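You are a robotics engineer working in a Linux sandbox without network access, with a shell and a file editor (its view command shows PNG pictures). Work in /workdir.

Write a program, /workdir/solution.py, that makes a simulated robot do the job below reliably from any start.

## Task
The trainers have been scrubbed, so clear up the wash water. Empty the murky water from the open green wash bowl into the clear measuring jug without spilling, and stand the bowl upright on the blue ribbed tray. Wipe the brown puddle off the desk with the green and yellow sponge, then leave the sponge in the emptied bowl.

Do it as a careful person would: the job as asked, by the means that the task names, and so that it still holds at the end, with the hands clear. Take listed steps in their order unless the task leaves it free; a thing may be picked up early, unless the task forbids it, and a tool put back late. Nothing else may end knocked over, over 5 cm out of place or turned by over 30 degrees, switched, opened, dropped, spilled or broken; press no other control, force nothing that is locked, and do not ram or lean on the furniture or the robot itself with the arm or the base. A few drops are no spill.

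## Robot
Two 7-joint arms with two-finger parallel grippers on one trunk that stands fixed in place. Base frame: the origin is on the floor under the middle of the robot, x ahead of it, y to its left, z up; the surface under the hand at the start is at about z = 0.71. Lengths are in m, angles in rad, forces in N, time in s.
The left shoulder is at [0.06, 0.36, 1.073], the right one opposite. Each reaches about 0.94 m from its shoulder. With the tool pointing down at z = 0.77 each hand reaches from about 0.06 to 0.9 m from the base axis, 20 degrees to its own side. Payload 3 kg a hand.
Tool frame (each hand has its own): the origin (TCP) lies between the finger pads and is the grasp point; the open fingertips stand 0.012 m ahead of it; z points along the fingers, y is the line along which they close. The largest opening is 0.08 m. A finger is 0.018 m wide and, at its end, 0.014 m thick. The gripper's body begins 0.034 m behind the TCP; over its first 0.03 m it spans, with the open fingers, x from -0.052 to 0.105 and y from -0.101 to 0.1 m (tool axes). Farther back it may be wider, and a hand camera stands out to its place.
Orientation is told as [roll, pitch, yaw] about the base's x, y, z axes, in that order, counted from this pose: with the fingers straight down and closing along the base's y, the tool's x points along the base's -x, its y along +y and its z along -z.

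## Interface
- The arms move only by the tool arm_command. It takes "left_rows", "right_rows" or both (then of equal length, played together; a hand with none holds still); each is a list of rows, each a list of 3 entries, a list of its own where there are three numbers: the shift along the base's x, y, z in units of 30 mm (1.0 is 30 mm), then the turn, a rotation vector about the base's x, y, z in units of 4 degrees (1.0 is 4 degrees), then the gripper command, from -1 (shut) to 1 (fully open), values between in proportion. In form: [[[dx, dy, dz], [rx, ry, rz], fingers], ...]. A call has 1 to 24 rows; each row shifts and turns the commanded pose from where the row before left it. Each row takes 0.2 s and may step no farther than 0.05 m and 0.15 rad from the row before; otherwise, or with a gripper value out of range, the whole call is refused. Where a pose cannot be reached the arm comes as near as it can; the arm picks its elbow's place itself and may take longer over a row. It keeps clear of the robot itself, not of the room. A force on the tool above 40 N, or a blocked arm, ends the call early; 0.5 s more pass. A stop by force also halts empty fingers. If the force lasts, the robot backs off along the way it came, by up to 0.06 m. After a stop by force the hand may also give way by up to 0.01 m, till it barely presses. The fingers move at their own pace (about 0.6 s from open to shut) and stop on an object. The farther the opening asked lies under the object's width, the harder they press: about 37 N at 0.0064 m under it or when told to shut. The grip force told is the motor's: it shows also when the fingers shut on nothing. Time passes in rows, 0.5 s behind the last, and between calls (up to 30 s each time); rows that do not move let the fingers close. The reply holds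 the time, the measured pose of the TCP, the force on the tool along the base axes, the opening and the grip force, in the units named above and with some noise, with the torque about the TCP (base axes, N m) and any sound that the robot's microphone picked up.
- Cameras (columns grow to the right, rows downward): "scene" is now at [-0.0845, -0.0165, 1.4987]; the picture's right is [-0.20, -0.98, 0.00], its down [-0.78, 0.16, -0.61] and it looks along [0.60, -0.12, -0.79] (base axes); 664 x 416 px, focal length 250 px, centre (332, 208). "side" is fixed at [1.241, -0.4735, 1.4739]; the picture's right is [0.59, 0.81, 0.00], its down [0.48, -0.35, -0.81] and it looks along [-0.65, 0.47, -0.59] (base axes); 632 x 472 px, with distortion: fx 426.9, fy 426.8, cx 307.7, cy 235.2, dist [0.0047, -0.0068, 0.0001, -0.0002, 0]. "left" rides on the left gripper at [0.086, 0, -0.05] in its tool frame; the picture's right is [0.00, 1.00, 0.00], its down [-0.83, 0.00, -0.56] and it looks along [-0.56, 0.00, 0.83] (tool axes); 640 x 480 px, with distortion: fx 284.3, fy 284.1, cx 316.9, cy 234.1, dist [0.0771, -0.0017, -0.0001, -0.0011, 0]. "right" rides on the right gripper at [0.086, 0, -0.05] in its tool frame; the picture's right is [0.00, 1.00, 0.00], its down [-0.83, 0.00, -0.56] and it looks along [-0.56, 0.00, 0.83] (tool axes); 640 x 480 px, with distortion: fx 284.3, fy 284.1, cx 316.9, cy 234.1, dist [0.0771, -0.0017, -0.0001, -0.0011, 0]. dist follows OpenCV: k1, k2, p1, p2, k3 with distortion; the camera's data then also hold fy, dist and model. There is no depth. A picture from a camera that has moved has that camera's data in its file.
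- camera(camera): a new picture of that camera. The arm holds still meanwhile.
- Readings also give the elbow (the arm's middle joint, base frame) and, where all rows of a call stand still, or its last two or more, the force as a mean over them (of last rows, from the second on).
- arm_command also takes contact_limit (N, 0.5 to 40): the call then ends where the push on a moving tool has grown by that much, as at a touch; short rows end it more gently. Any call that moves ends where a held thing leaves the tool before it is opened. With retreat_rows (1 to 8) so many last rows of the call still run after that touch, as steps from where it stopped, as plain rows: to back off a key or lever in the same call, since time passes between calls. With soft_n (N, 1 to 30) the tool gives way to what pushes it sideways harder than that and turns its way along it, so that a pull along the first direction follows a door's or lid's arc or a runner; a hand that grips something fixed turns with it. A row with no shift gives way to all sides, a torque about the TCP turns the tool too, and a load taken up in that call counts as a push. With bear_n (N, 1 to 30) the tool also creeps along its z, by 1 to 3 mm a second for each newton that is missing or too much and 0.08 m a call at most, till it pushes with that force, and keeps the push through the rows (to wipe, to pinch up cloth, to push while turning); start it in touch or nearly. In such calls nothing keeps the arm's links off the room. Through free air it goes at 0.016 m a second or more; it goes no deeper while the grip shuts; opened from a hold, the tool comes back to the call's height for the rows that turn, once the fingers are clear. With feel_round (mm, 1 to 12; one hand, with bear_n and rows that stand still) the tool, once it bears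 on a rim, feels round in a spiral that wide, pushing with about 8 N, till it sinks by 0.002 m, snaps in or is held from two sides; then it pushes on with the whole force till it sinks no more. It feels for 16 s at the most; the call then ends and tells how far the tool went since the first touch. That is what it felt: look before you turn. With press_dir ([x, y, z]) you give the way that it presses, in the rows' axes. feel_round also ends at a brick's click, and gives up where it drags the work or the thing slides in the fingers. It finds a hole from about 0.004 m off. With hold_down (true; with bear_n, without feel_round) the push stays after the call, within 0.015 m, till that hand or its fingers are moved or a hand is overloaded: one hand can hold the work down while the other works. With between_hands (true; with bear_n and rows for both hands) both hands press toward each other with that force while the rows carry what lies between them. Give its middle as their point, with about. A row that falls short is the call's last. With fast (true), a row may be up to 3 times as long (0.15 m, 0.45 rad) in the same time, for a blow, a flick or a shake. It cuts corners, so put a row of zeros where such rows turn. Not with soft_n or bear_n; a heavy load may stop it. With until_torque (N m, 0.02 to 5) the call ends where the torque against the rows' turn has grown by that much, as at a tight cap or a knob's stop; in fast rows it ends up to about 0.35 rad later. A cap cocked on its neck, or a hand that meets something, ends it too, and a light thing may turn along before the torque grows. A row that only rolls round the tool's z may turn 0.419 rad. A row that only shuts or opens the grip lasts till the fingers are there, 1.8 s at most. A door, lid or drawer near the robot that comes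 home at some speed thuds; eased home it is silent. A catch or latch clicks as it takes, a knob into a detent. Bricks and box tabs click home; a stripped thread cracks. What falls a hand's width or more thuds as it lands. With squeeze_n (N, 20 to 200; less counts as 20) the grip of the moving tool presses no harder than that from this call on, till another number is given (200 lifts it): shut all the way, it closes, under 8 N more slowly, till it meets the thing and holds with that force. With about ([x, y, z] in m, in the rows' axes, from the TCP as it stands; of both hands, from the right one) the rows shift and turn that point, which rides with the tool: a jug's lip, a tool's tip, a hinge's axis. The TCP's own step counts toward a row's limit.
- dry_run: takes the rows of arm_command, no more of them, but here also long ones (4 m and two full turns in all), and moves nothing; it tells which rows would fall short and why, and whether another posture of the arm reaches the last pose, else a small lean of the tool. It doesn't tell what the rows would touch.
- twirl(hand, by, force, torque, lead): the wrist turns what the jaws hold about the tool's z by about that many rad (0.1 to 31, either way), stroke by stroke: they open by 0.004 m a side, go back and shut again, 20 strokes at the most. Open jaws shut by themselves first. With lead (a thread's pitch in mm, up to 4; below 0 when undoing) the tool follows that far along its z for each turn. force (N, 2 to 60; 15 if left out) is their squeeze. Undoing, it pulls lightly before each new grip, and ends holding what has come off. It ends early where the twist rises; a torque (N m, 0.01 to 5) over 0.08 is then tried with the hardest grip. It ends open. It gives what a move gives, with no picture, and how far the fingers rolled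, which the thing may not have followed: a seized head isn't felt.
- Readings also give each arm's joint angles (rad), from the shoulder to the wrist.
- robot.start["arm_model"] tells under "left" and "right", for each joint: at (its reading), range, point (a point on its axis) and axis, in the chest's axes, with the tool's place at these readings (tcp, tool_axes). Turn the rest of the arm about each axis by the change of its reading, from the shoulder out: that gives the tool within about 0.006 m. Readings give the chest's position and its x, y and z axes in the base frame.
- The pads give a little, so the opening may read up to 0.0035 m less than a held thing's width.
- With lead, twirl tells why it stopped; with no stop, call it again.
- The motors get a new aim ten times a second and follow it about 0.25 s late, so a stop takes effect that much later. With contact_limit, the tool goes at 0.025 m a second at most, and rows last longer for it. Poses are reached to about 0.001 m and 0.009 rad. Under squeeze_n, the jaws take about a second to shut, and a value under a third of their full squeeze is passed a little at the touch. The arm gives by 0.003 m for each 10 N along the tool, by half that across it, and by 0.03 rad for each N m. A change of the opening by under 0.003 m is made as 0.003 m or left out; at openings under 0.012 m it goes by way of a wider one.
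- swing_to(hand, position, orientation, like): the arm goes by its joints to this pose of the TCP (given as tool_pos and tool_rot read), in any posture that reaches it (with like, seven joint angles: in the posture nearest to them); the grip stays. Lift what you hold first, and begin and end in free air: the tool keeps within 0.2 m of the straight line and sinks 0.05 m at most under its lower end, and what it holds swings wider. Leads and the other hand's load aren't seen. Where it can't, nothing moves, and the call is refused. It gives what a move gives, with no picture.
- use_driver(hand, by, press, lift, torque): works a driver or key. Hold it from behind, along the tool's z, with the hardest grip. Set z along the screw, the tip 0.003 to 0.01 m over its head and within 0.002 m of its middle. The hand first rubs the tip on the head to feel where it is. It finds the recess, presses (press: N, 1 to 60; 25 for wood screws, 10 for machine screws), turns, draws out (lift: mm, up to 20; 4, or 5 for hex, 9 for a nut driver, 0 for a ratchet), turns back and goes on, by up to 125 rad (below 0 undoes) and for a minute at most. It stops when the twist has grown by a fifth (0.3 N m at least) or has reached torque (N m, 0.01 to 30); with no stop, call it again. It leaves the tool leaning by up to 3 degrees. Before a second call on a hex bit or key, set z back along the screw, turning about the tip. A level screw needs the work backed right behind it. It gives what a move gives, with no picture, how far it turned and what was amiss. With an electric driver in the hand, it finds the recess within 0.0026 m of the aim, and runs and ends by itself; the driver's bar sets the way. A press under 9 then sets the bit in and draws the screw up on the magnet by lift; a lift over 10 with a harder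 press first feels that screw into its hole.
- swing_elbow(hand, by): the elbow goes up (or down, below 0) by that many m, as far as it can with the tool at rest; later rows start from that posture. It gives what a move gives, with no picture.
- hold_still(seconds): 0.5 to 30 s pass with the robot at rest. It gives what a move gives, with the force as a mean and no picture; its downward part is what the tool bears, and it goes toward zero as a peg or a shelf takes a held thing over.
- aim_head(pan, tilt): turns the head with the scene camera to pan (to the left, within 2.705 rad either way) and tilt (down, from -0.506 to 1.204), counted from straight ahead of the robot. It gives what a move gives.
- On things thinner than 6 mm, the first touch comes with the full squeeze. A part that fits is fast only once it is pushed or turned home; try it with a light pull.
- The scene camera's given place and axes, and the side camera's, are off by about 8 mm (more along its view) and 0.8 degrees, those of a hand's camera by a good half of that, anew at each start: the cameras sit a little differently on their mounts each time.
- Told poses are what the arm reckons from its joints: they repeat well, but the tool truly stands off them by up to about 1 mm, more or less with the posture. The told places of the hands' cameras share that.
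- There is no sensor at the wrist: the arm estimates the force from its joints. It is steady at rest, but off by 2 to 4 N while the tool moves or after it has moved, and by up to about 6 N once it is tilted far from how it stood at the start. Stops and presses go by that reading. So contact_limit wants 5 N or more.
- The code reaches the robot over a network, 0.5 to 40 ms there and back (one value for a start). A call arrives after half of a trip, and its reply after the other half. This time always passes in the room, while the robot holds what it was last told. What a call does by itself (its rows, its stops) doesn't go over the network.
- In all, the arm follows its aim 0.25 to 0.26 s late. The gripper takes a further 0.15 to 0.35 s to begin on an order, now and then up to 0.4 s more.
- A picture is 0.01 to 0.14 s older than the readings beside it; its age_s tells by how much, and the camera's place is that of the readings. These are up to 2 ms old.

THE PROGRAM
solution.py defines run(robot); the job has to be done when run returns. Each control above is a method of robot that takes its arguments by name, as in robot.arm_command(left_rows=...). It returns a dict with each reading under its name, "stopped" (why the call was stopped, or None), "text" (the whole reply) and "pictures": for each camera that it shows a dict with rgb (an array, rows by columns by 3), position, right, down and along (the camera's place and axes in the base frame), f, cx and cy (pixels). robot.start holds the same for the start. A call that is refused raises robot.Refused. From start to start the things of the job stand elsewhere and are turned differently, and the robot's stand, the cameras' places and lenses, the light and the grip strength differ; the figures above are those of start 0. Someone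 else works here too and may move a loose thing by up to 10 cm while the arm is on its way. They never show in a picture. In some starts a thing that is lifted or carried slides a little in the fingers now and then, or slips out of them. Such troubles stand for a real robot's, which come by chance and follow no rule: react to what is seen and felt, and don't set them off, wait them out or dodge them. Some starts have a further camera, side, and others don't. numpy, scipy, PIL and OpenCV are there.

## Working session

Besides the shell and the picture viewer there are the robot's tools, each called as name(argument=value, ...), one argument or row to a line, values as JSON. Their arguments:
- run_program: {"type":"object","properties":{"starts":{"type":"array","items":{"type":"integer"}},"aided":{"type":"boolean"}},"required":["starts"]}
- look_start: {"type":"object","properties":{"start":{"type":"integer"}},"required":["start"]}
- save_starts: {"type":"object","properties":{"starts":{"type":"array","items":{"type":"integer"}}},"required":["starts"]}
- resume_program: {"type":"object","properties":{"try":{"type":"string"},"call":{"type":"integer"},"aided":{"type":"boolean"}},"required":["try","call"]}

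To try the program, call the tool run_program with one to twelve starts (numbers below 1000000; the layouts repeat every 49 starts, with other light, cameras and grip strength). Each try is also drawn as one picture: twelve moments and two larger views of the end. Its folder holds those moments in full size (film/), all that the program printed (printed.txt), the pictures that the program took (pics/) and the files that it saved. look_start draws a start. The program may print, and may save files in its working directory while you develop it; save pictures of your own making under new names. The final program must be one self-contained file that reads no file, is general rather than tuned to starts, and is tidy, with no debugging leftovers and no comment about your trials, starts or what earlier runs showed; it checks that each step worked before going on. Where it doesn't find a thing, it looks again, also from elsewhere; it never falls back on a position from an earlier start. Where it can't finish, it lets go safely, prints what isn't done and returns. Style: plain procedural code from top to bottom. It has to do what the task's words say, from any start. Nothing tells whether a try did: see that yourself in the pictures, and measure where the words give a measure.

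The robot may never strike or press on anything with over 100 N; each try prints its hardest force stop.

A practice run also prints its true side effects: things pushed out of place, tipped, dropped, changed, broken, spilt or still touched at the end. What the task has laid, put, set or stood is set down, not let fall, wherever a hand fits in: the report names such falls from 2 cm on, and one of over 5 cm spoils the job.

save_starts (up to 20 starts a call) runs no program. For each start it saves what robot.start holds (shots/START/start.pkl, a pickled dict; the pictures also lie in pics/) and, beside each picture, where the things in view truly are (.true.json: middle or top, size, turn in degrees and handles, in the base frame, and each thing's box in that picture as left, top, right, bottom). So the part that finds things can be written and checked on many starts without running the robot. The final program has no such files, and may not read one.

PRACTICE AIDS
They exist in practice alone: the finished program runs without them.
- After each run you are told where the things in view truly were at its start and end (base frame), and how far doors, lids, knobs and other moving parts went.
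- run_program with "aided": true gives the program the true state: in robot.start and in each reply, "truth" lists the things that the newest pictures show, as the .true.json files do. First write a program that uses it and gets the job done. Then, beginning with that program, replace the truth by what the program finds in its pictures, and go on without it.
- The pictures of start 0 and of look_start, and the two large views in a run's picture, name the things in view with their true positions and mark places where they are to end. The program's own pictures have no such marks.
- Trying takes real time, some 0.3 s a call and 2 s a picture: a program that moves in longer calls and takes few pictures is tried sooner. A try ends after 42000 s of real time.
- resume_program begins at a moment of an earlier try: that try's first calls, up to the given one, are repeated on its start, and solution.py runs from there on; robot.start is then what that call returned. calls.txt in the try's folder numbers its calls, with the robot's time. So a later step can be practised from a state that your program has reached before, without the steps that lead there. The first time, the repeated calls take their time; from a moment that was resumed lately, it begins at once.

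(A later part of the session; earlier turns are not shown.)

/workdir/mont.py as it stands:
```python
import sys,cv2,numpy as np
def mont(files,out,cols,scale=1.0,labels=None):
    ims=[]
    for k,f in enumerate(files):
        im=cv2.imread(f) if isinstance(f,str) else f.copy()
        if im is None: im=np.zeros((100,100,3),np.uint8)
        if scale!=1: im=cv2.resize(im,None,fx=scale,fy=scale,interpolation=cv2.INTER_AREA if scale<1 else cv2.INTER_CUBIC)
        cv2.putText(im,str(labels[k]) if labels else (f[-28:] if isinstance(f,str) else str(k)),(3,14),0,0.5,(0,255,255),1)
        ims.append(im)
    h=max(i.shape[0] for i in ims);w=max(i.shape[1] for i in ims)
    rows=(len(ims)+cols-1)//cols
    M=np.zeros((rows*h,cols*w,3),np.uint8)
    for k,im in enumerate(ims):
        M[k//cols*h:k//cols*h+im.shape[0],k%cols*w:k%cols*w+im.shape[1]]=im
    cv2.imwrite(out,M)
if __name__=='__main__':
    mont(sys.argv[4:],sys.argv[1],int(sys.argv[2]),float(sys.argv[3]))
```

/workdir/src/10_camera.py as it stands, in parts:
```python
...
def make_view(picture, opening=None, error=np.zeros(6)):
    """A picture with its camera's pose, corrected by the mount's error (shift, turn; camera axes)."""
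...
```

run_program(
  starts=[0,57,65,85],
  aided=true,
)

```text
start 0: the program ran to its end; ended at 134 s after 81 calls; force stops 0; side effects: sponge was laid on the spill, not wiped over it; picture: runs/015_start0/film.png
truly, at the start (base frame, m): wash bowl middle [0.808, 0.349, 0.755], turned 83.0 degrees; measuring jug middle [0.422, 0.181, 0.782], turned -153.0 degrees; drying tray top [0.42, -0.1, 0.717], turned -90.0 degrees; sponge middle [0.707, -0.375, 0.726]
truly, at the end (base frame, m): wash bowl middle [0.42, -0.097, 0.762], turned -7.0 degrees; measuring jug middle [0.422, 0.181, 0.782], turned -153.0 degrees; drying tray top [0.42, -0.1, 0.717], turned -90.0 degrees; sponge middle [0.707, -0.375, 0.726]; nail brush middle [0.56, -0.445, 0.727], turned -102.0 degrees
truly, parts that move: left desk drawer slides from 0 (shut) to 260 (open) mm: 0 at the start, 0 to 0 on the way, 0 at the end; lamp head turns from 0 (shut) to 30 (open) degrees: 0.1 at the start, 0.1 to 0.1 on the way, 0.1 at the end; lamp switch turns from 0 (shut) to 60 (open) degrees: 60 at the start, 60 to 60 on the way, 60 at the end; right desk drawer slides from 0 (shut) to 260 (open) mm: 0 at the start, 0 to 0 on the way, 0 at the end
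Not done: there is no room to take the sponge

start 57: the program ran to its end; ended at 216 s after 118 calls; force stops 0; side effects: none; picture: runs/015_start57/film.png
truly, at the start (base frame, m): wash bowl middle [0.879, 0.242, 0.755], turned -90.0 degrees; measuring jug middle [0.679, 0.269, 0.782], turned 148.0 degrees; drying tray top [0.359, -0.008, 0.717], turned -178.0 degrees; sponge middle [0.631, -0.367, 0.726]
truly, at the end (base frame, m): wash bowl middle [0.398, -0.007, 0.762], turned -129.0 degrees; measuring jug middle [0.679, 0.269, 0.782], turned 148.0 degrees; drying tray top [0.359, -0.008, 0.717], turned -178.0 degrees; sponge middle [0.404, -0.007, 0.744]; black tin lid middle [0.508, -0.385, 0.727], turned -90.0 degrees; nail brush middle [0.51, -0.495, 0.727], turned -102.0 degrees; black polish tin middle [0.508, -0.385, 0.719], turned -90.0 degrees
truly, parts that move: lamp head turns from 0 (shut) to 30 (open) degrees: 0.1 at the start, 0.1 to 0.1 on the way, 0.1 at the end; lamp switch turns from 0 (shut) to 60 (open) degrees: 60 at the start, 60 to 60 on the way, 60 at the end; tripod column slides from 0 (shut) to 380 (open) mm: 0.9 at the start, 0.9 to 0.9 on the way, 0.9 at the end; insole ball turns from -50 (shut) to 65 (open) degrees: -0 at the start, -0 to -0 on the way, -0 at the end; left desk drawer slides from 0 (shut) to 260 (open) mm: 0 at the start, 0 to 0 on the way, 0 at the end; right desk drawer slides from 0 (shut) to 260 (open) mm: 0 at the start, 0 to 0 on the way, 0 at the end; insole ball turns from -50 (shut) to 65 (open) degrees: -0 at the start, -0 to -0 on the way, -0 at the end; insole ball turns from -50 (shut) to 65 (open) degrees: -0 at the start, -0 to -0 on the way, -0 at the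 end

start 65: the program ran to its end; ended at 156 s after 96 calls; force stops 0; side effects: sponge is still touched; sponge was laid on the spill, not wiped over it; picture: runs/015_start65/film.png
truly, at the start (base frame, m): wash bowl middle [0.946, 0.307, 0.755], turned -103.0 degrees; measuring jug middle [0.707, 0.203, 0.782], turned -104.0 degrees; drying tray top [0.396, -0.001, 0.717], turned -85.0 degrees; sponge middle [0.667, -0.348, 0.726]
truly, at the end (base frame, m): wash bowl middle [0.413, 0.007, 0.762], turned 179.0 degrees; measuring jug middle [0.707, 0.203, 0.782], turned -104.0 degrees; drying tray top [0.396, -0.001, 0.717], turned -85.0 degrees; sponge middle [0.667, -0.348, 0.923]; black tin lid middle [0.558, -0.335, 0.727], turned -90.0 degrees; black polish tin middle [0.558, -0.335, 0.719], turned -90.0 degrees; nail brush middle [0.56, -0.445, 0.727], turned -102.0 degrees; right trainer middle [0.83, -0.45, 0.758], turned -90.0 degrees; sticker middle [0.712, -0.18, 0.71], turned -81.0 degrees; yellow toothbrush middle [0.89, -0.2, 0.718], turned -90.0 degrees; bar of soap middle [0.563, -0.7, 0.734], turned -90.0 degrees; soap dish middle [0.563, -0.7, 0.722], turned -90.0 degrees; right desk drawer middle [0.411, -0.44, 0.615], slid to 0.0 (shut 0.0, open 0.26)
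truly, parts that move: left desk drawer slides from 0 (shut) to 260 (open) mm: 0 at the start, 0 to 0 on the way, 0 at the end; lamp head turns from 0 (shut) to 30 (open) degrees: 0.1 at the start, 0.1 to 0.1 on the way, 0.1 at the end; lamp switch turns from 0 (shut) to 60 (open) degrees: 60 at the start, 60 to 60 on the way, 60 at the end; insole ball turns from -50 (shut) to 65 (open) degrees: -0 at the start, -0 to -0 on the way, -0 at the end; right desk drawer slides from 0 (shut) to 260 (open) mm: 0 at the start, 0 to 0 on the way, 0 at the end
Not done: there is no room to wipe

start 85: the program ran to its end; ended at 230 s after 120 calls; force stops 1, the hardest at 64 N; side effects: none; picture: runs/015_start85/film.png
truly, at the start (base frame, m): wash bowl middle [0.734, 0.306, 0.755], turned 16.0 degrees; measuring jug middle [0.347, 0.184, 0.782], turned 159.0 degrees; drying tray top [0.403, -0.098, 0.717], turned -2.0 degrees; sponge middle [0.653, -0.455, 0.726]; lamp head middle [0.978, 0.214, 1.054], turned to 0.1 degrees (shut 0.0, open 30.0)
truly, at the end (base frame, m): wash bowl middle [0.378, -0.108, 0.762], turned -52.0 degrees; measuring jug middle [0.347, 0.184, 0.782], turned 159.0 degrees; drying tray top [0.374, -0.113, 0.717], turned -3.0 degrees; sponge middle [0.381, -0.107, 0.742]; nail brush middle [0.51, -0.445, 0.727], turned -102.0 degrees; black tin lid middle [0.508, -0.335, 0.727], turned -90.0 degrees; black polish tin middle [0.508, -0.335, 0.719], turned -90.0 degrees
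truly, parts that move: lamp head turns from 0 (shut) to 30 (open) degrees: 0.1 at the start, 0.1 to 0.1 on the way, 0.1 at the end; left desk drawer slides from 0 (shut) to 260 (open) mm: 0 at the start, 0 to 0 on the way, 0 at the end; lamp switch turns from 0 (shut) to 60 (open) degrees: 60 at the start, 60 to 60 on the way, 60 at the end; right desk drawer slides from 0 (shut) to 260 (open) mm: 0 at the start, 0 to 0 on the way, 0 at the end; insole ball turns from -50 (shut) to 65 (open) degrees: -0 at the start, -0 to -0 on the way, -0 at the end; insole ball turns from -50 (shut) to 65 (open) degrees: -0 at the start, -0 to -0 on the way, -0 at the end; insole ball turns from -50 (shut) to 65 (open) degrees: -0 at the start, -0 to -0 on the way, -0 at the end; insole toe turns from -50 (shut) to 65 (open) degrees: -0 at the start, -0 to -0 on the way, -0 at the end
```

```bash
cd /workdir
ls runs/015_start85 runs/015_start85/*/ | head -60 | tr '\n' ' '; f=$(find runs/015_start85 -name log.txt); echo; awk '/== pour/,0' $f | cut -c1-260 | sed 's/np.float64//g'
```

```text
runs/015_start85: calls.txt dev.pkl film film.png log.txt pics printed.txt solution.py  runs/015_start85/film/: 00_0s.png 01_20s.png 02_41s.png 03_60s.png 04_72s.png 05_90s.png 06_107s.png 07_124s.png 08_148s.png 09_178s.png 10_212s.png 11_230s.png  runs/015_start85/pics/: 000_left.json 000_left.png 000_right.json 000_right.png 000_scene.json 000_scene.png 000_side.json 000_side.png 004_left.json 004_left.png 007_left.json 007_left.png 009_left.json 009_left.png 011_left.json 011_left.png 014_left.json 014_left.png 016_left.json 016_left.png 019_left.json 019_left.png 024_right.json 024_right.png 026_right.json 026_right.png 029_right.json 029_right.png 031_right.json 031_right.png 033_right.json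 033_right.png 036_right.json 036_right.png 038_right.json 
== pour 73.6
 extend 8 0.0s 1.28 [-0.4  -0.05  0.46  2.43  0.23  0.93 -0.93]
 extend 2 0.0s 8.67 [-0.48 -1.19  1.64  2.59 -0.26  1.22  0.37]
  play left 13  t 76.9 [0.5598, 0.419, 0.9532] [-13.0, -0.0, -5.0] F [-0.4, -1.1, -5.5] T [0.5, 0.04, -0.16] w 0.0042 28.0 q [-0.48, 0.07, 0.31, 2.31, 0.28, 0.84, -0.45]  
  play left 13  t 80.0 [0.4484, 0.3489, 0.9533] [-13.0, 0.0, -28.0] F [0.2, -1.4, -6.4] T [0.38, -0.04, 0.07] w 0.0042 27.8 q [-0.38, -0.24, 0.35, 2.64, 0.36, 0.89, -0.79]  
LOOK 20 left pour 80.0 | bowl [0.413, 0.284, 0.93] 1 -29.0 |  jug [0.347, 0.184, 0.782] 0 159.0 | tray [0.403, -0.098, 0.717]  -2.0 | onge [0.653, -0.455, 0.726]  
LOOK 21 scene pour 80.0 | bowl [0.413, 0.284, 0.93] 1 -29.0 |  jug [0.347, 0.184, 0.782] 0 159.0 | tray [0.403, -0.098, 0.717]  -2.0 | onge [0.653, -0.455, 0.726]  
 find jug 1 {'at': array([0.3596, 0.1798]), 'score': 0.6232406497001648}
  play left 6  t 81.8 [0.4259, 0.3044, 0.9319] [-13.0, 0.0, -28.0] F [-1.4, -0.5, -4.7] T [0.3, -0.16, 0.13] w 0.0042 27.8 q [-0.3, -0.26, 0.41, 2.72, 0.44, 0.8, -0.72]  
  play left 10  t 84.3 [0.4236, 0.302, 0.9756] [9.0, 0.0, -28.0] F [-0.9, -1.1, -5.7] T [0.37, -0.08, 0.15] w 0.0042 27.9 q [-0.38, -0.52, 0.64, 2.79, 0.22, 0.74, -0.44]  
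  play left 24  t 89.6 [0.363, 0.1856, 1.0259] [83.0, 0.0, -28.0] F [0.5, -0.5, 1.1] T [-0.13, -0.06, 0.33] w 0.0042 27.7 q [-0.46, -1.2, 1.58, 2.63, -0.19, 1.14, 0.3]  
  play left 3  t 91.0 [0.3556, 0.1695, 1.0257] [89.0, 0.0, -28.0] F [0.4, 0.7, 1.4] T [-0.1, -0.12, 0.29] w 0.0042 27.6 q [-0.48, -1.14, 1.64, 2.58, -0.31, 1.24, 0.42]  
  play left 24  t 98.9 [0.4253, 0.3046, 0.9329] [-13.0, 0.0, -28.0] F [-1.8, -1.4, -0.1] T [0.24, -0.12, -0.2] w 0.0042 27.8 q [-0.2, -0.26, 0.3, 2.73, 0.4, 0.8, -0.7]  
  play left 4  t 100.2 [0.4484, 0.3496, 0.9532] [-13.0, 0.0, -28.0] F [-0.7, -3.2, -2.9] T [0.25, -0.1, -0.07] w 0.0042 27.9 q [-0.26, -0.24, 0.23, 2.64, 0.32, 0.87, -0.75]  
LOOK 22 left pour 100.2 | bowl [0.414, 0.284, 0.929] 2 -29.0 |  jug [0.347, 0.184, 0.782] 0 159.0 | tray [0.403, -0.098, 0.717]  -2.0 | onge [0.653, -0.455, 0.726]  
== stand_bowl 100.2
 extend 59 0.1s 4.26 [ 0.28  0.64  0.47  2.09 -0.1   0.51 -0.12]
  play left 13  t 103.5 [0.4548, 0.1495, 0.9531] [-13.0, 0.0, -39.0] F [-0.1, -0.7, -1.4] T [-0.02, 0.07, 0.09] w 0.0042 28.1 q [-0.03, -0.09, 0.46, 2.49, 0.36, 0.83, -0.52]  
  play left 13  t 106.7 [0.4594, -0.0486, 0.9531] [-13.0, 0.0, -50.0] F [-0.6, -0.7, -1.4] T [-0.12, -0.19, 0.19] w 0.0042 28.1 q [0.13, 0.28, 0.64, 2.1, 0.08, 0.84, -0.17]  
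  play left 9  t 109.0 [0.4601, -0.0491, 0.8229] [-13.0, 0.0, -50.0] F [-0.7, -1.0, -2.1] T [-0.01, -0.03, -0.11] w 0.0042 28.0 q [0.24, 0.55, 0.52, 2.11, -0.08, 0.58, -0.12]  
LOOK 23 left stand_bowl 109.0 | bowl [0.403, -0.096, 0.799] 2 -51.0 |  jug [0.347, 0.184, 0.782] 0 159.0 | tray [0.403, -0.098, 0.719] 0 -2.0 | onge [0.653, -0.455, 0.726]  
LOOK 24 scene stand_bowl 109.0 | bowl [0.403, -0.096, 0.799] 2 -51.0 |  jug [0.347, 0.184, 0.782] 0 159.0 | tray [0.403, -0.098, 0.719] 0 -2.0 | onge [0.653, -0.455, 0.726]  
 find tray 1 {'at': array([ 0.3985, -0.0974]), 'score': 0.6154959201812744, 'heading': np.int64(-2)}
  play left 4 {'contact_limit': 5} t 111.5 [0.46, -0.0491, 0.7853] [-13.0, 0.0, -50.0] F [-1.0, -1.5, -0.3] T [0.11, 0.0, 0.0] w 0.0042 27.7 q [0.26, 0.64, 0.48, 2.09, -0.11, 0.52, -0.12] stopped in row 4 (left hand): the force on the tool changed by as much a
  play left 5  t 113.4 [0.4599, -0.0493, 0.7854] [-13.0, 0.0, -50.0] F [-0.5, -1.6, -0.2] T [0.07, 0.0, 0.08] w 0.0479 0.0 q [0.26, 0.64, 0.48, 2.09, -0.11, 0.52, -0.12]  
  play left 6  t 115.2 [0.4739, -0.0375, 0.864] [-13.0, 0.0, -50.0] F [-2.3, -2.4, -0.6] T [0.14, -0.02, -0.06] w 0.0479 0.1 q [0.17, 0.47, 0.56, 2.11, -0.02, 0.67, -0.17]  
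LOOK 25 left stand_bowl 115.2 | bowl [0.403, -0.095, 0.762] 0 -51.0 |  jug [0.347, 0.184, 0.782] 0 159.0 | tray [0.403, -0.098, 0.719] 0 -2.0 | onge [0.653, -0.455, 0.726]  
  play left 6  t 116.9 [0.4745, -0.0373, 1.0135] [-13.0, -0.0, -50.0] F [-2.3, -1.8, -2.2] T [0.01, 0.03, -0.06] w 0.0479 0.1 q [0.09, 0.19, 0.64, 2.02, 0.13, 1.0, -0.22]  
  play left 19  t 121.2 [0.4191, 0.4198, 1.1495] [0.0, 0.0, -45.0] F [0.1, -1.6, 1.8] T [0.1, 0.0, -0.22] w 0.0802 0.0 q [-0.26, -0.62, 0.08, 2.46, 0.04, 1.31, -0.99]  
== take_sponge 121.2
  play right 11  t 123.9 [0.5501, -0.3198, 1.1702] [0.0, -15.0, 0.0] F [0.2, -0.2, -0.2] T [0.07, 0.17, -0.06] w 0.0802 0.0 q [-0.41, -0.41, 0.44, 2.27, 0.2, 0.99, -0.07]  
LOOK 26 right views_from 123.9 | bowl [0.403, -0.095, 0.762] 0 -51.0 |  jug [0.347, 0.184, 0.782] 0 159.0 | tray [0.403, -0.098, 0.717]  -2.0 | onge [0.653, -0.455, 0.726]  
  play right 3  t 125.0 [0.5496, -0.2604, 1.1697] [0.0, -15.0, -1.0] F [-0.3, -0.3, -1.0] T [0.09, -0.02, 0.1] w 0.0802 0.1 q [-0.41, -0.4, 0.56, 2.24, 0.21, 0.99, 0.05]  
LOOK 27 right views_from 125.0 | bowl [0.403, -0.095, 0.762] 0 -51.0 |  jug [0.347, 0.184, 0.782] 0 159.0 | tray [0.403, -0.098, 0.717]  -2.0 | onge [0.653, -0.455, 0.726]  
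  play right 6  t 126.8 [0.5002, -0.2597, 1.1301] [-0.0, 12.0, 1.0] F [-0.4, -0.2, -0.5] T [0.13, 0.07, 0.01] w 0.0802 0.1 q [-0.41, -0.25, 0.56, 2.11, 0.15, 1.44, 0.08]  
LOOK 28 right views_from 126.8 | bowl [0.403, -0.095, 0.762] 0 -51.0 |  jug [0.347, 0.184, 0.782] 0 159.0 | tray [0.403, -0.098, 0.717]  -2.0 | onge [0.653, -0.455, 0.726]  
  play right 3  t 127.9 [0.4998, -0.3212, 1.1298] [1.0, 12.0, 0.0] F [0.0, 0.7, -0.2] T [0.06, 0.22, 0.04] w 0.0802 0.2 q [-0.45, -0.26, 0.48, 2.13, 0.13, 1.45, -0.02]  
LOOK 29 right views_from 127.9 | bowl [0.403, -0.095, 0.762] 0 -51.0 |  jug [0.347, 0.184, 0.782] 0 159.0 | tray [0.403, -0.098, 0.717]  -2.0 | onge [0.653, -0.455, 0.726]  
 find sponge 4 {'at': array([ 0.6502, -0.4536]), 'score': 0.8538514375686646, 'heading': np.int64(24)}
 brown [(2138, [0.617, -0.106]), (585, [1.018, 0.513]), (53, [0.847, -0.288]), (12, [0.917, 0.42])]
  play right 10  t 131.0 [0.4204, -0.4193, 1.15] [-0.0, -0.0, 45.0] F [-0.5, 0.8, 0.3] T [0.0, 0.01, 0.18] w 0.0802 0.1 q [-0.36, -0.62, 0.16, 2.45, 0.1, 1.31, -1.04]  
 extend 3 0.0s 2.41 [-0.33  0.73  0.16  1.97 -0.24  0.46 -0.42]
  play right 13  t 134.2 [0.6499, -0.4531, 0.9377] [-0.0, 0.0, 24.0] F [-1.0, 1.0, 0.0] T [-0.03, -0.07, -0.04] w 0.0802 0.1 q [-0.36, 0.31, 0.22, 2.02, -0.1, 0.82, -0.51]  
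  play right 5  t 135.7 [0.65, -0.4537, 0.8281] [0.0, -0.0, 24.0] F [-0.1, 0.0, -0.6] T [0.05, -0.01, 0.18] w 0.0802 0.1 q [-0.36, 0.52, 0.2, 2.04, -0.18, 0.59, -0.46]  
LOOK 30 right take_sponge 135.7 | bowl [0.403, -0.095, 0.762] 0 -51.0 |  jug [0.347, 0.184, 0.782] 0 159.0 | tray [0.403, -0.098, 0.719] 0 -2.0 | onge [0.653, -0.455, 0.726]  
 find sponge 1 {'at': array([ 0.6521, -0.4528]), 'score': 0.9009162783622742, 'heading': np.int64(24)}
  play right 4  t 137.1 [0.6522, -0.4532, 0.7733] [0.0, -0.0, 24.0] F [0.4, 1.2, -0.1] T [-0.03, 0.16, -0.07] w 0.0802 0.1 q [-0.34, 0.65, 0.17, 2.0, -0.2, 0.51, -0.44]  
  play right 3 {'contact_limit': 6} t 139.0 [0.6519, -0.4525, 0.7378] [-0.0, 0.0, 24.0] F [-0.2, -0.8, 0.4] T [-0.03, 0.04, 0.18] w 0.0802 0.0 q [-0.31, 0.73, 0.14, 1.97, -0.22, 0.46, -0.42]  
LOOK 31 right take_sponge 139.0 | bowl [0.403, -0.095, 0.762] 0 -51.0 |  jug [0.347, 0.184, 0.782] 0 159.0 | tray [0.403, -0.098, 0.719] 0 -2.0 | onge [0.653, -0.455, 0.726]  
  play right 5  t 141.0 [0.6519, -0.4524, 0.7383] [-0.0, 0.0, 24.0] F [0.1, -0.8, 2.0] T [-0.06, 0.06, 0.2] w 0.0467 5.1 q [-0.31, 0.73, 0.14, 1.97, -0.22, 0.46, -0.42]  
  play right 13  t 144.1 [0.6523, -0.4524, 0.9378] [0.0, 0.0, 24.0] F [-0.3, 0.5, -0.6] T [-0.13, -0.19, -0.12] w 0.0467 4.7 q [-0.38, 0.32, 0.23, 2.01, -0.1, 0.82, -0.51]  
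LOOK 32 right take_sponge 144.1 | bowl [0.403, -0.095, 0.762] 0 -51.0 |  jug [0.347, 0.184, 0.782] 0 159.0 | tray [0.403, -0.098, 0.717]  -2.0 | onge [0.653, -0.453, 0.924]  
== wipe 144.1
 extend 22 0.1s 11.89 [-0.03  0.84  0.45  1.87 -0.63  0.58 -1.79]
  play right 18  t 148.5 [0.6357, -0.278, 0.938] [0.0, -0.0, 87.0] F [-1.0, 0.5, -0.7] T [-0.03, -0.14, 0.06] w 0.0467 4.8 q [-0.3, 0.3, 0.46, 2.08, -0.18, 0.81, -1.26]  
  play right 18  t 152.6 [0.6194, -0.1041, 0.9375] [-0.0, -0.0, 150.0] F [0.5, 0.3, 0.1] T [0.03, 0.15, 0.1] w 0.0467 5.5 q [-0.22, 0.45, 0.7, 1.94, -0.37, 0.88, -1.94]  
  play right 12  t 155.5 [0.6192, -0.1039, 0.753] [-0.0, 0.0, 150.0] F [0.0, 1.9, 0.1] T [-0.22, 0.01, 0.0] w 0.0467 4.5 q [-0.05, 0.8, 0.48, 1.89, -0.62, 0.6, -1.79]  
  play right 3 {'contact_limit': 5} t 157.1 [0.6202, -0.1039, 0.7371] [-0.0, 0.0, 150.0] F [0.3, -0.3, 2.1] T [0.05, -0.05, 0.1] w 0.0467 5.1 q [-0.04, 0.84, 0.45, 1.87, -0.64, 0.58, -1.78] stopped in row 3 (right hand): the force on the tool changed by as muc
  play right 24 {'bear_n': 6} t 162.4 [0.6128, -0.1164, 0.7312] [0.0, 0.0, 150.0] F [-3.4, -2.2, 5.8] T [-0.12, 0.0, 0.18] w 0.0471 5.6 q [-0.04, 0.83, 0.44, 1.91, -0.66, 0.56, -1.78]  
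  play right 20 {'bear_n': 6} t 166.9 [0.6194, -0.1039, 0.7312] [-0.0, -0.0, 150.0] F [-0.7, -2.1, 5.1] T [0.02, 0.16, 0.07] w 0.0471 5.6 q [-0.03, 0.85, 0.45, 1.86, -0.64, 0.57, -1.78]  
  play right 13  t 170.1 [0.6189, -0.1027, 0.9354] [-0.0, -0.0, 150.0] F [0.2, 0.4, -1.7] T [0.02, 0.0, 0.1] w 0.0467 4.6 q [-0.22, 0.46, 0.7, 1.94, -0.37, 0.87, -1.94]  
  play right 9  t 172.4 [0.7326, -0.1693, 0.9673] [0.0, 0.0, 150.0] F [-1.0, 1.2, -1.2] T [-0.14, -0.05, 0.12] w 0.0467 5.1 q [-0.21, 0.65, 0.62, 1.52, -0.41, 1.1, -2.12]  
LOOK 33 right wipe 172.4 | bowl [0.393, -0.103, 0.762] 0 -53.0 |  jug [0.347, 0.184, 0.782] 0 159.0 | tray [0.391, -0.108, 0.719] 0 -4.0 | onge [0.732, -0.17, 0.954]  
 brown [(5930, [0.642, -0.113])]
 extend 11 0.1s 13.1 [-0.1   0.89  0.52  1.82 -0.71  0.63 -2.28]
  play right 9  t 175.0 [0.6313, -0.1058, 0.9389] [-0.0, 0.0, -180.0] F [-0.5, 0.5, -0.4] T [0.04, 0.0, -0.15] w 0.0467 4.2 q [-0.28, 0.51, 0.77, 1.9, -0.44, 0.91, -2.44]  
  play right 12  t 177.9 [0.6316, -0.1066, 0.7521] [0.0, 0.0, -180.0] F [-0.2, 0.3, -0.3] T [0.02, -0.02, -0.09] w 0.0467 5.0 q [-0.1, 0.85, 0.53, 1.84, -0.69, 0.65, -2.29]  
  play right 3 {'contact_limit': 5} t 179.6 [0.6323, -0.1059, 0.7361] [0.0, 0.0, -180.0] F [-0.6, 1.5, 1.1] T [-0.13, 0.07, 0.01] w 0.0467 6.0 q [-0.09, 0.89, 0.51, 1.82, -0.71, 0.63, -2.28] stopped in row 3 (right hand): the force on the tool changed by as mu
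  play right 24 {'bear_n': 6} t 184.9 [0.6316, -0.0649, 0.7301] [0.0, -0.0, 180.0] F [0.1, -3.3, 6.2] T [-0.14, 0.16, -0.02] w 0.0471 5.9 q [-0.01, 0.94, 0.52, 1.73, -0.7, 0.66, -2.25]  
  play right 24 {'bear_n': 6} t 190.2 [0.5756, -0.1358, 0.7289] [-1.0, 0.0, -180.0] F [0.0, 5.8, 7.1] T [-0.04, 0.11, -0.07] w 0.0471 5.8 q [-0.14, 0.78, 0.48, 2.06, -0.77, 0.48, -2.22]  
  play right 24 {'bear_n': 6} t 195.6 [0.633, -0.0862, 0.7287] [1.0, 0.0, 180.0] F [-0.4, -2.2, 6.8] T [-0.26, 0.07, 0.14] w 0.0471 5.5 q [-0.04, 0.92, 0.51, 1.77, -0.71, 0.65, -2.25]  
  play right 24 {'bear_n': 6} t 200.9 [0.6862, -0.1165, 0.7286] [-1.0, -0.0, -180.0] F [0.4, 4.8, 5.1] T [-0.11, 0.17, 0.02] w 0.0471 5.2 q [-0.09, 1.0, 0.52, 1.61, -0.67, 0.71, -2.4]  
  play right 24 {'bear_n': 6} t 206.2 [0.632, -0.1111, 0.7274] [0.0, -0.0, 180.0] F [-0.3, -3.3, 6.1] T [-0.11, -0.11, 0.09] w 0.0471 5.6 q [-0.08, 0.9, 0.5, 1.81, -0.71, 0.62, -2.28]  
  play right 14  t 209.5 [0.6309, -0.1047, 0.9357] [-0.0, 0.0, -180.0] F [-1.2, 0.1, -2.5] T [-0.02, -0.24, -0.14] w 0.0471 6.0 q [-0.27, 0.51, 0.76, 1.89, -0.44, 0.91, -2.44]  
  play right 9  t 211.8 [0.7617, -0.106, 0.9675] [-0.0, 0.0, -180.0] F [-1.5, -0.1, -0.9] T [-0.18, 0.0, -0.07] w 0.0471 5.6 q [-0.08, 0.84, 0.65, 1.23, -0.5, 1.23, -2.57]  
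LOOK 34 right wipe 211.8 | bowl [0.378, -0.108, 0.762] 0 -52.0 |  jug [0.347, 0.184, 0.782] 0 159.0 | tray [0.374, -0.113, 0.717]  -3.0 | onge [0.761, -0.107, 0.959]  
 brown []
== leave_sponge 211.8
LOOK 35 scene leave_sponge 211.8 | bowl [0.378, -0.108, 0.762] 0 -52.0 |  jug [0.347, 0.184, 0.782] 0 159.0 | tray [0.374, -0.113, 0.717]  -3.0 | onge [0.761, -0.107, 0.959]  
 find bowl 1 {'at': array([ 0.3816, -0.1063]), 'score': 0.7837798595428467}
 extend 10 0.0s 5.12 [-0.05  0.42  0.55  2.59 -0.87  0.28 -0.79]
  play right 24  t 217.4 [0.3814, -0.1064, 0.9431] [0.0, -0.0, 120.0] F [0.1, 0.6, -1.1] T [0.06, 0.12, 0.02] w 0.0471 6.0 q [-0.15, -0.3, 0.85, 2.66, 0.35, 0.71, -1.68]  
  play right 5  t 218.9 [0.3817, -0.1062, 0.8713] [0.0, -0.0, 120.0] F [-1.2, -0.2, 0.1] T [0.03, -0.04, 0.09] w 0.0471 5.7 q [-0.28, -0.0, 0.95, 2.7, 0.02, 0.44, -1.44]  
LOOK 36 right leave_sponge 218.9 | bowl [0.378, -0.108, 0.762] 0 -52.0 |  jug [0.347, 0.184, 0.782] 0 159.0 | tray [0.374, -0.113, 0.719] 0 -3.0 | onge [0.381, -0.106, 0.864]  
  play right 6  t 220.6 [0.3819, -0.1066, 0.7872] [-0.0, 0.0, 120.0] F [-1.1, 0.7, -1.0] T [0.19, -0.03, 0.25] w 0.0471 5.8 q [-0.05, 0.36, 0.57, 2.62, -0.74, 0.28, -0.89]  
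  play right 3 {'contact_limit': 5} t 222.0 [0.3807, -0.1065, 0.7725] [-0.0, 0.0, 120.0] F [-1.1, 0.8, -0.2] T [-0.11, 0.12, 0.01] w 0.0471 6.3 q [0.01, 0.4, 0.5, 2.6, -0.82, 0.26, -0.83] stopped in row 3 (right hand): the force on the tool passed its limit at
  play right 5  t 223.9 [0.3807, -0.1065, 0.7725] [-0.0, 0.0, 120.0] F [-1.0, 1.0, -0.5] T [-0.12, 0.06, 0.01] w 0.0718 0.0 q [0.01, 0.4, 0.5, 2.6, -0.82, 0.26, -0.83]  
  play right 11  t 226.6 [0.3819, -0.1065, 0.9421] [-0.0, 0.0, 120.0] F [-0.3, 0.6, -0.5] T [-0.15, -0.02, 0.03] w 0.0718 0.2 q [-0.25, -0.33, 0.96, 2.66, 0.41, 0.72, -1.73]  
LOOK 37 right leave_sponge 226.6 | bowl [0.378, -0.108, 0.762] 0 -52.0 |  jug [0.347, 0.184, 0.782] 0 159.0 | tray [0.374, -0.113, 0.719] 0 -3.0 | onge [0.381, -0.107, 0.742]  
  play right 16  t 230.3 [0.4203, -0.4202, 1.15] [0.0, -0.0, 45.0] F [0.2, 1.8, -1.3] T [-0.16, 0.15, 0.05] w 0.0718 0.0 q [-0.72, -0.69, 0.44, 2.44, 0.29, 1.35, -1.23]  
```

View /workdir/runs/015_start85/film.png

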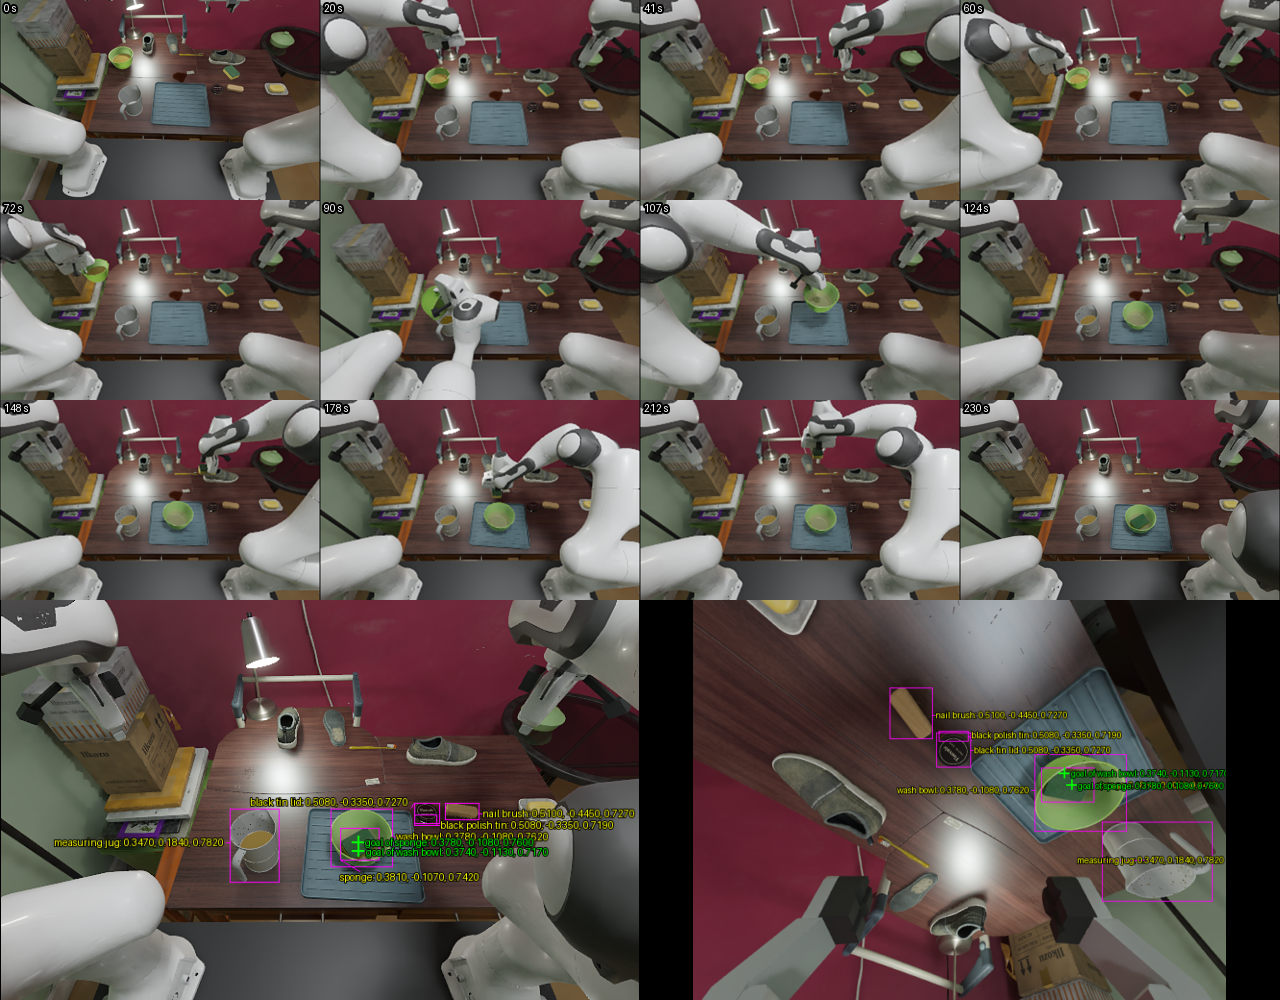

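```bash
cd /workdir && cat > devlib.py <<'EOF'
import pickle,glob,types,time,os
exec(''.join(open(f).read() for f in sorted(glob.glob('src/*.py'))))
from mont import mont
np.set_printoptions(suppress=True,precision=4,linewidth=180)
def load(run):
    run=glob.glob(f'runs/{run}*')[0]
    D=pickle.load(open(f'{run}/dev.pkl','rb'))
    F=[f for f in sorted(glob.glob(f'{run}/pics/*.png')) if '/000_' not in f]
    for v,f in zip(D['views'],F):
        assert v['cam'] in f; v['file']=f
    return D
def view(D,k,cal=True):
    v=D['views'][k]; p=dict(v['pic'],rgb=cv2.imread(v['file'])[:,:,::-1])
    return make_view(p,v['now'].get(v['cam']+'_grip_width'),D['job']['mount'][v['cam']] if cal else np.zeros(6))
def tru(D,k,name):
    for t in D['views'][k]['truth'] or []:
        if t['name']==name: return t
def job_at(D,k):
    return dict(D['job'],robot=types.SimpleNamespace(start={'arm_model':D['arm_model']}),now=dict(D['views'][k]['now']))
def cloud_image(P,marks=(),s=0.003):
    P=P[np.argsort(P[:,2])]; im=np.zeros((int(1.05/s),int(1.5/s),3),np.uint8)
    for p,c in zip(P,cv2.applyColorMap(np.clip((P[:,2]-0.71)/0.3*255,0,255).astype(np.uint8)[:,None],cv2.COLORMAP_JET)[:,0]):
        cv2.circle(im,(int((0.7-p[1])/s),int((1.2-p[0])/s)),1,[int(x) for x in c],-1)
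    for c,r in marks: cv2.circle(im,(int((0.7-c[1])/s),int((1.2-c[0])/s)),int(r/s),(255,255,255),1)
    return im
EOF
cat > t5.py <<'EOF'
from devlib import *
ims=[]
for r in('015_start0','015_start65','015_start85'):
    D=load(r); j=D['job']; m=[(j['sponge']['at'],.055),(j['jug']['at'],.058),(j['puddle'].mean(0),.045)]
    ims+= [cloud_image(j['clutter'][h],m) for h in('right','left')]
ims+=[cv2.resize(cv2.imread(D['views'][k]['file']),(467,350)) for k in(33,34,18)]
mont(ims,'v/a.png',3)
EOF
python3 t5.py
```

```text
(no output)
```

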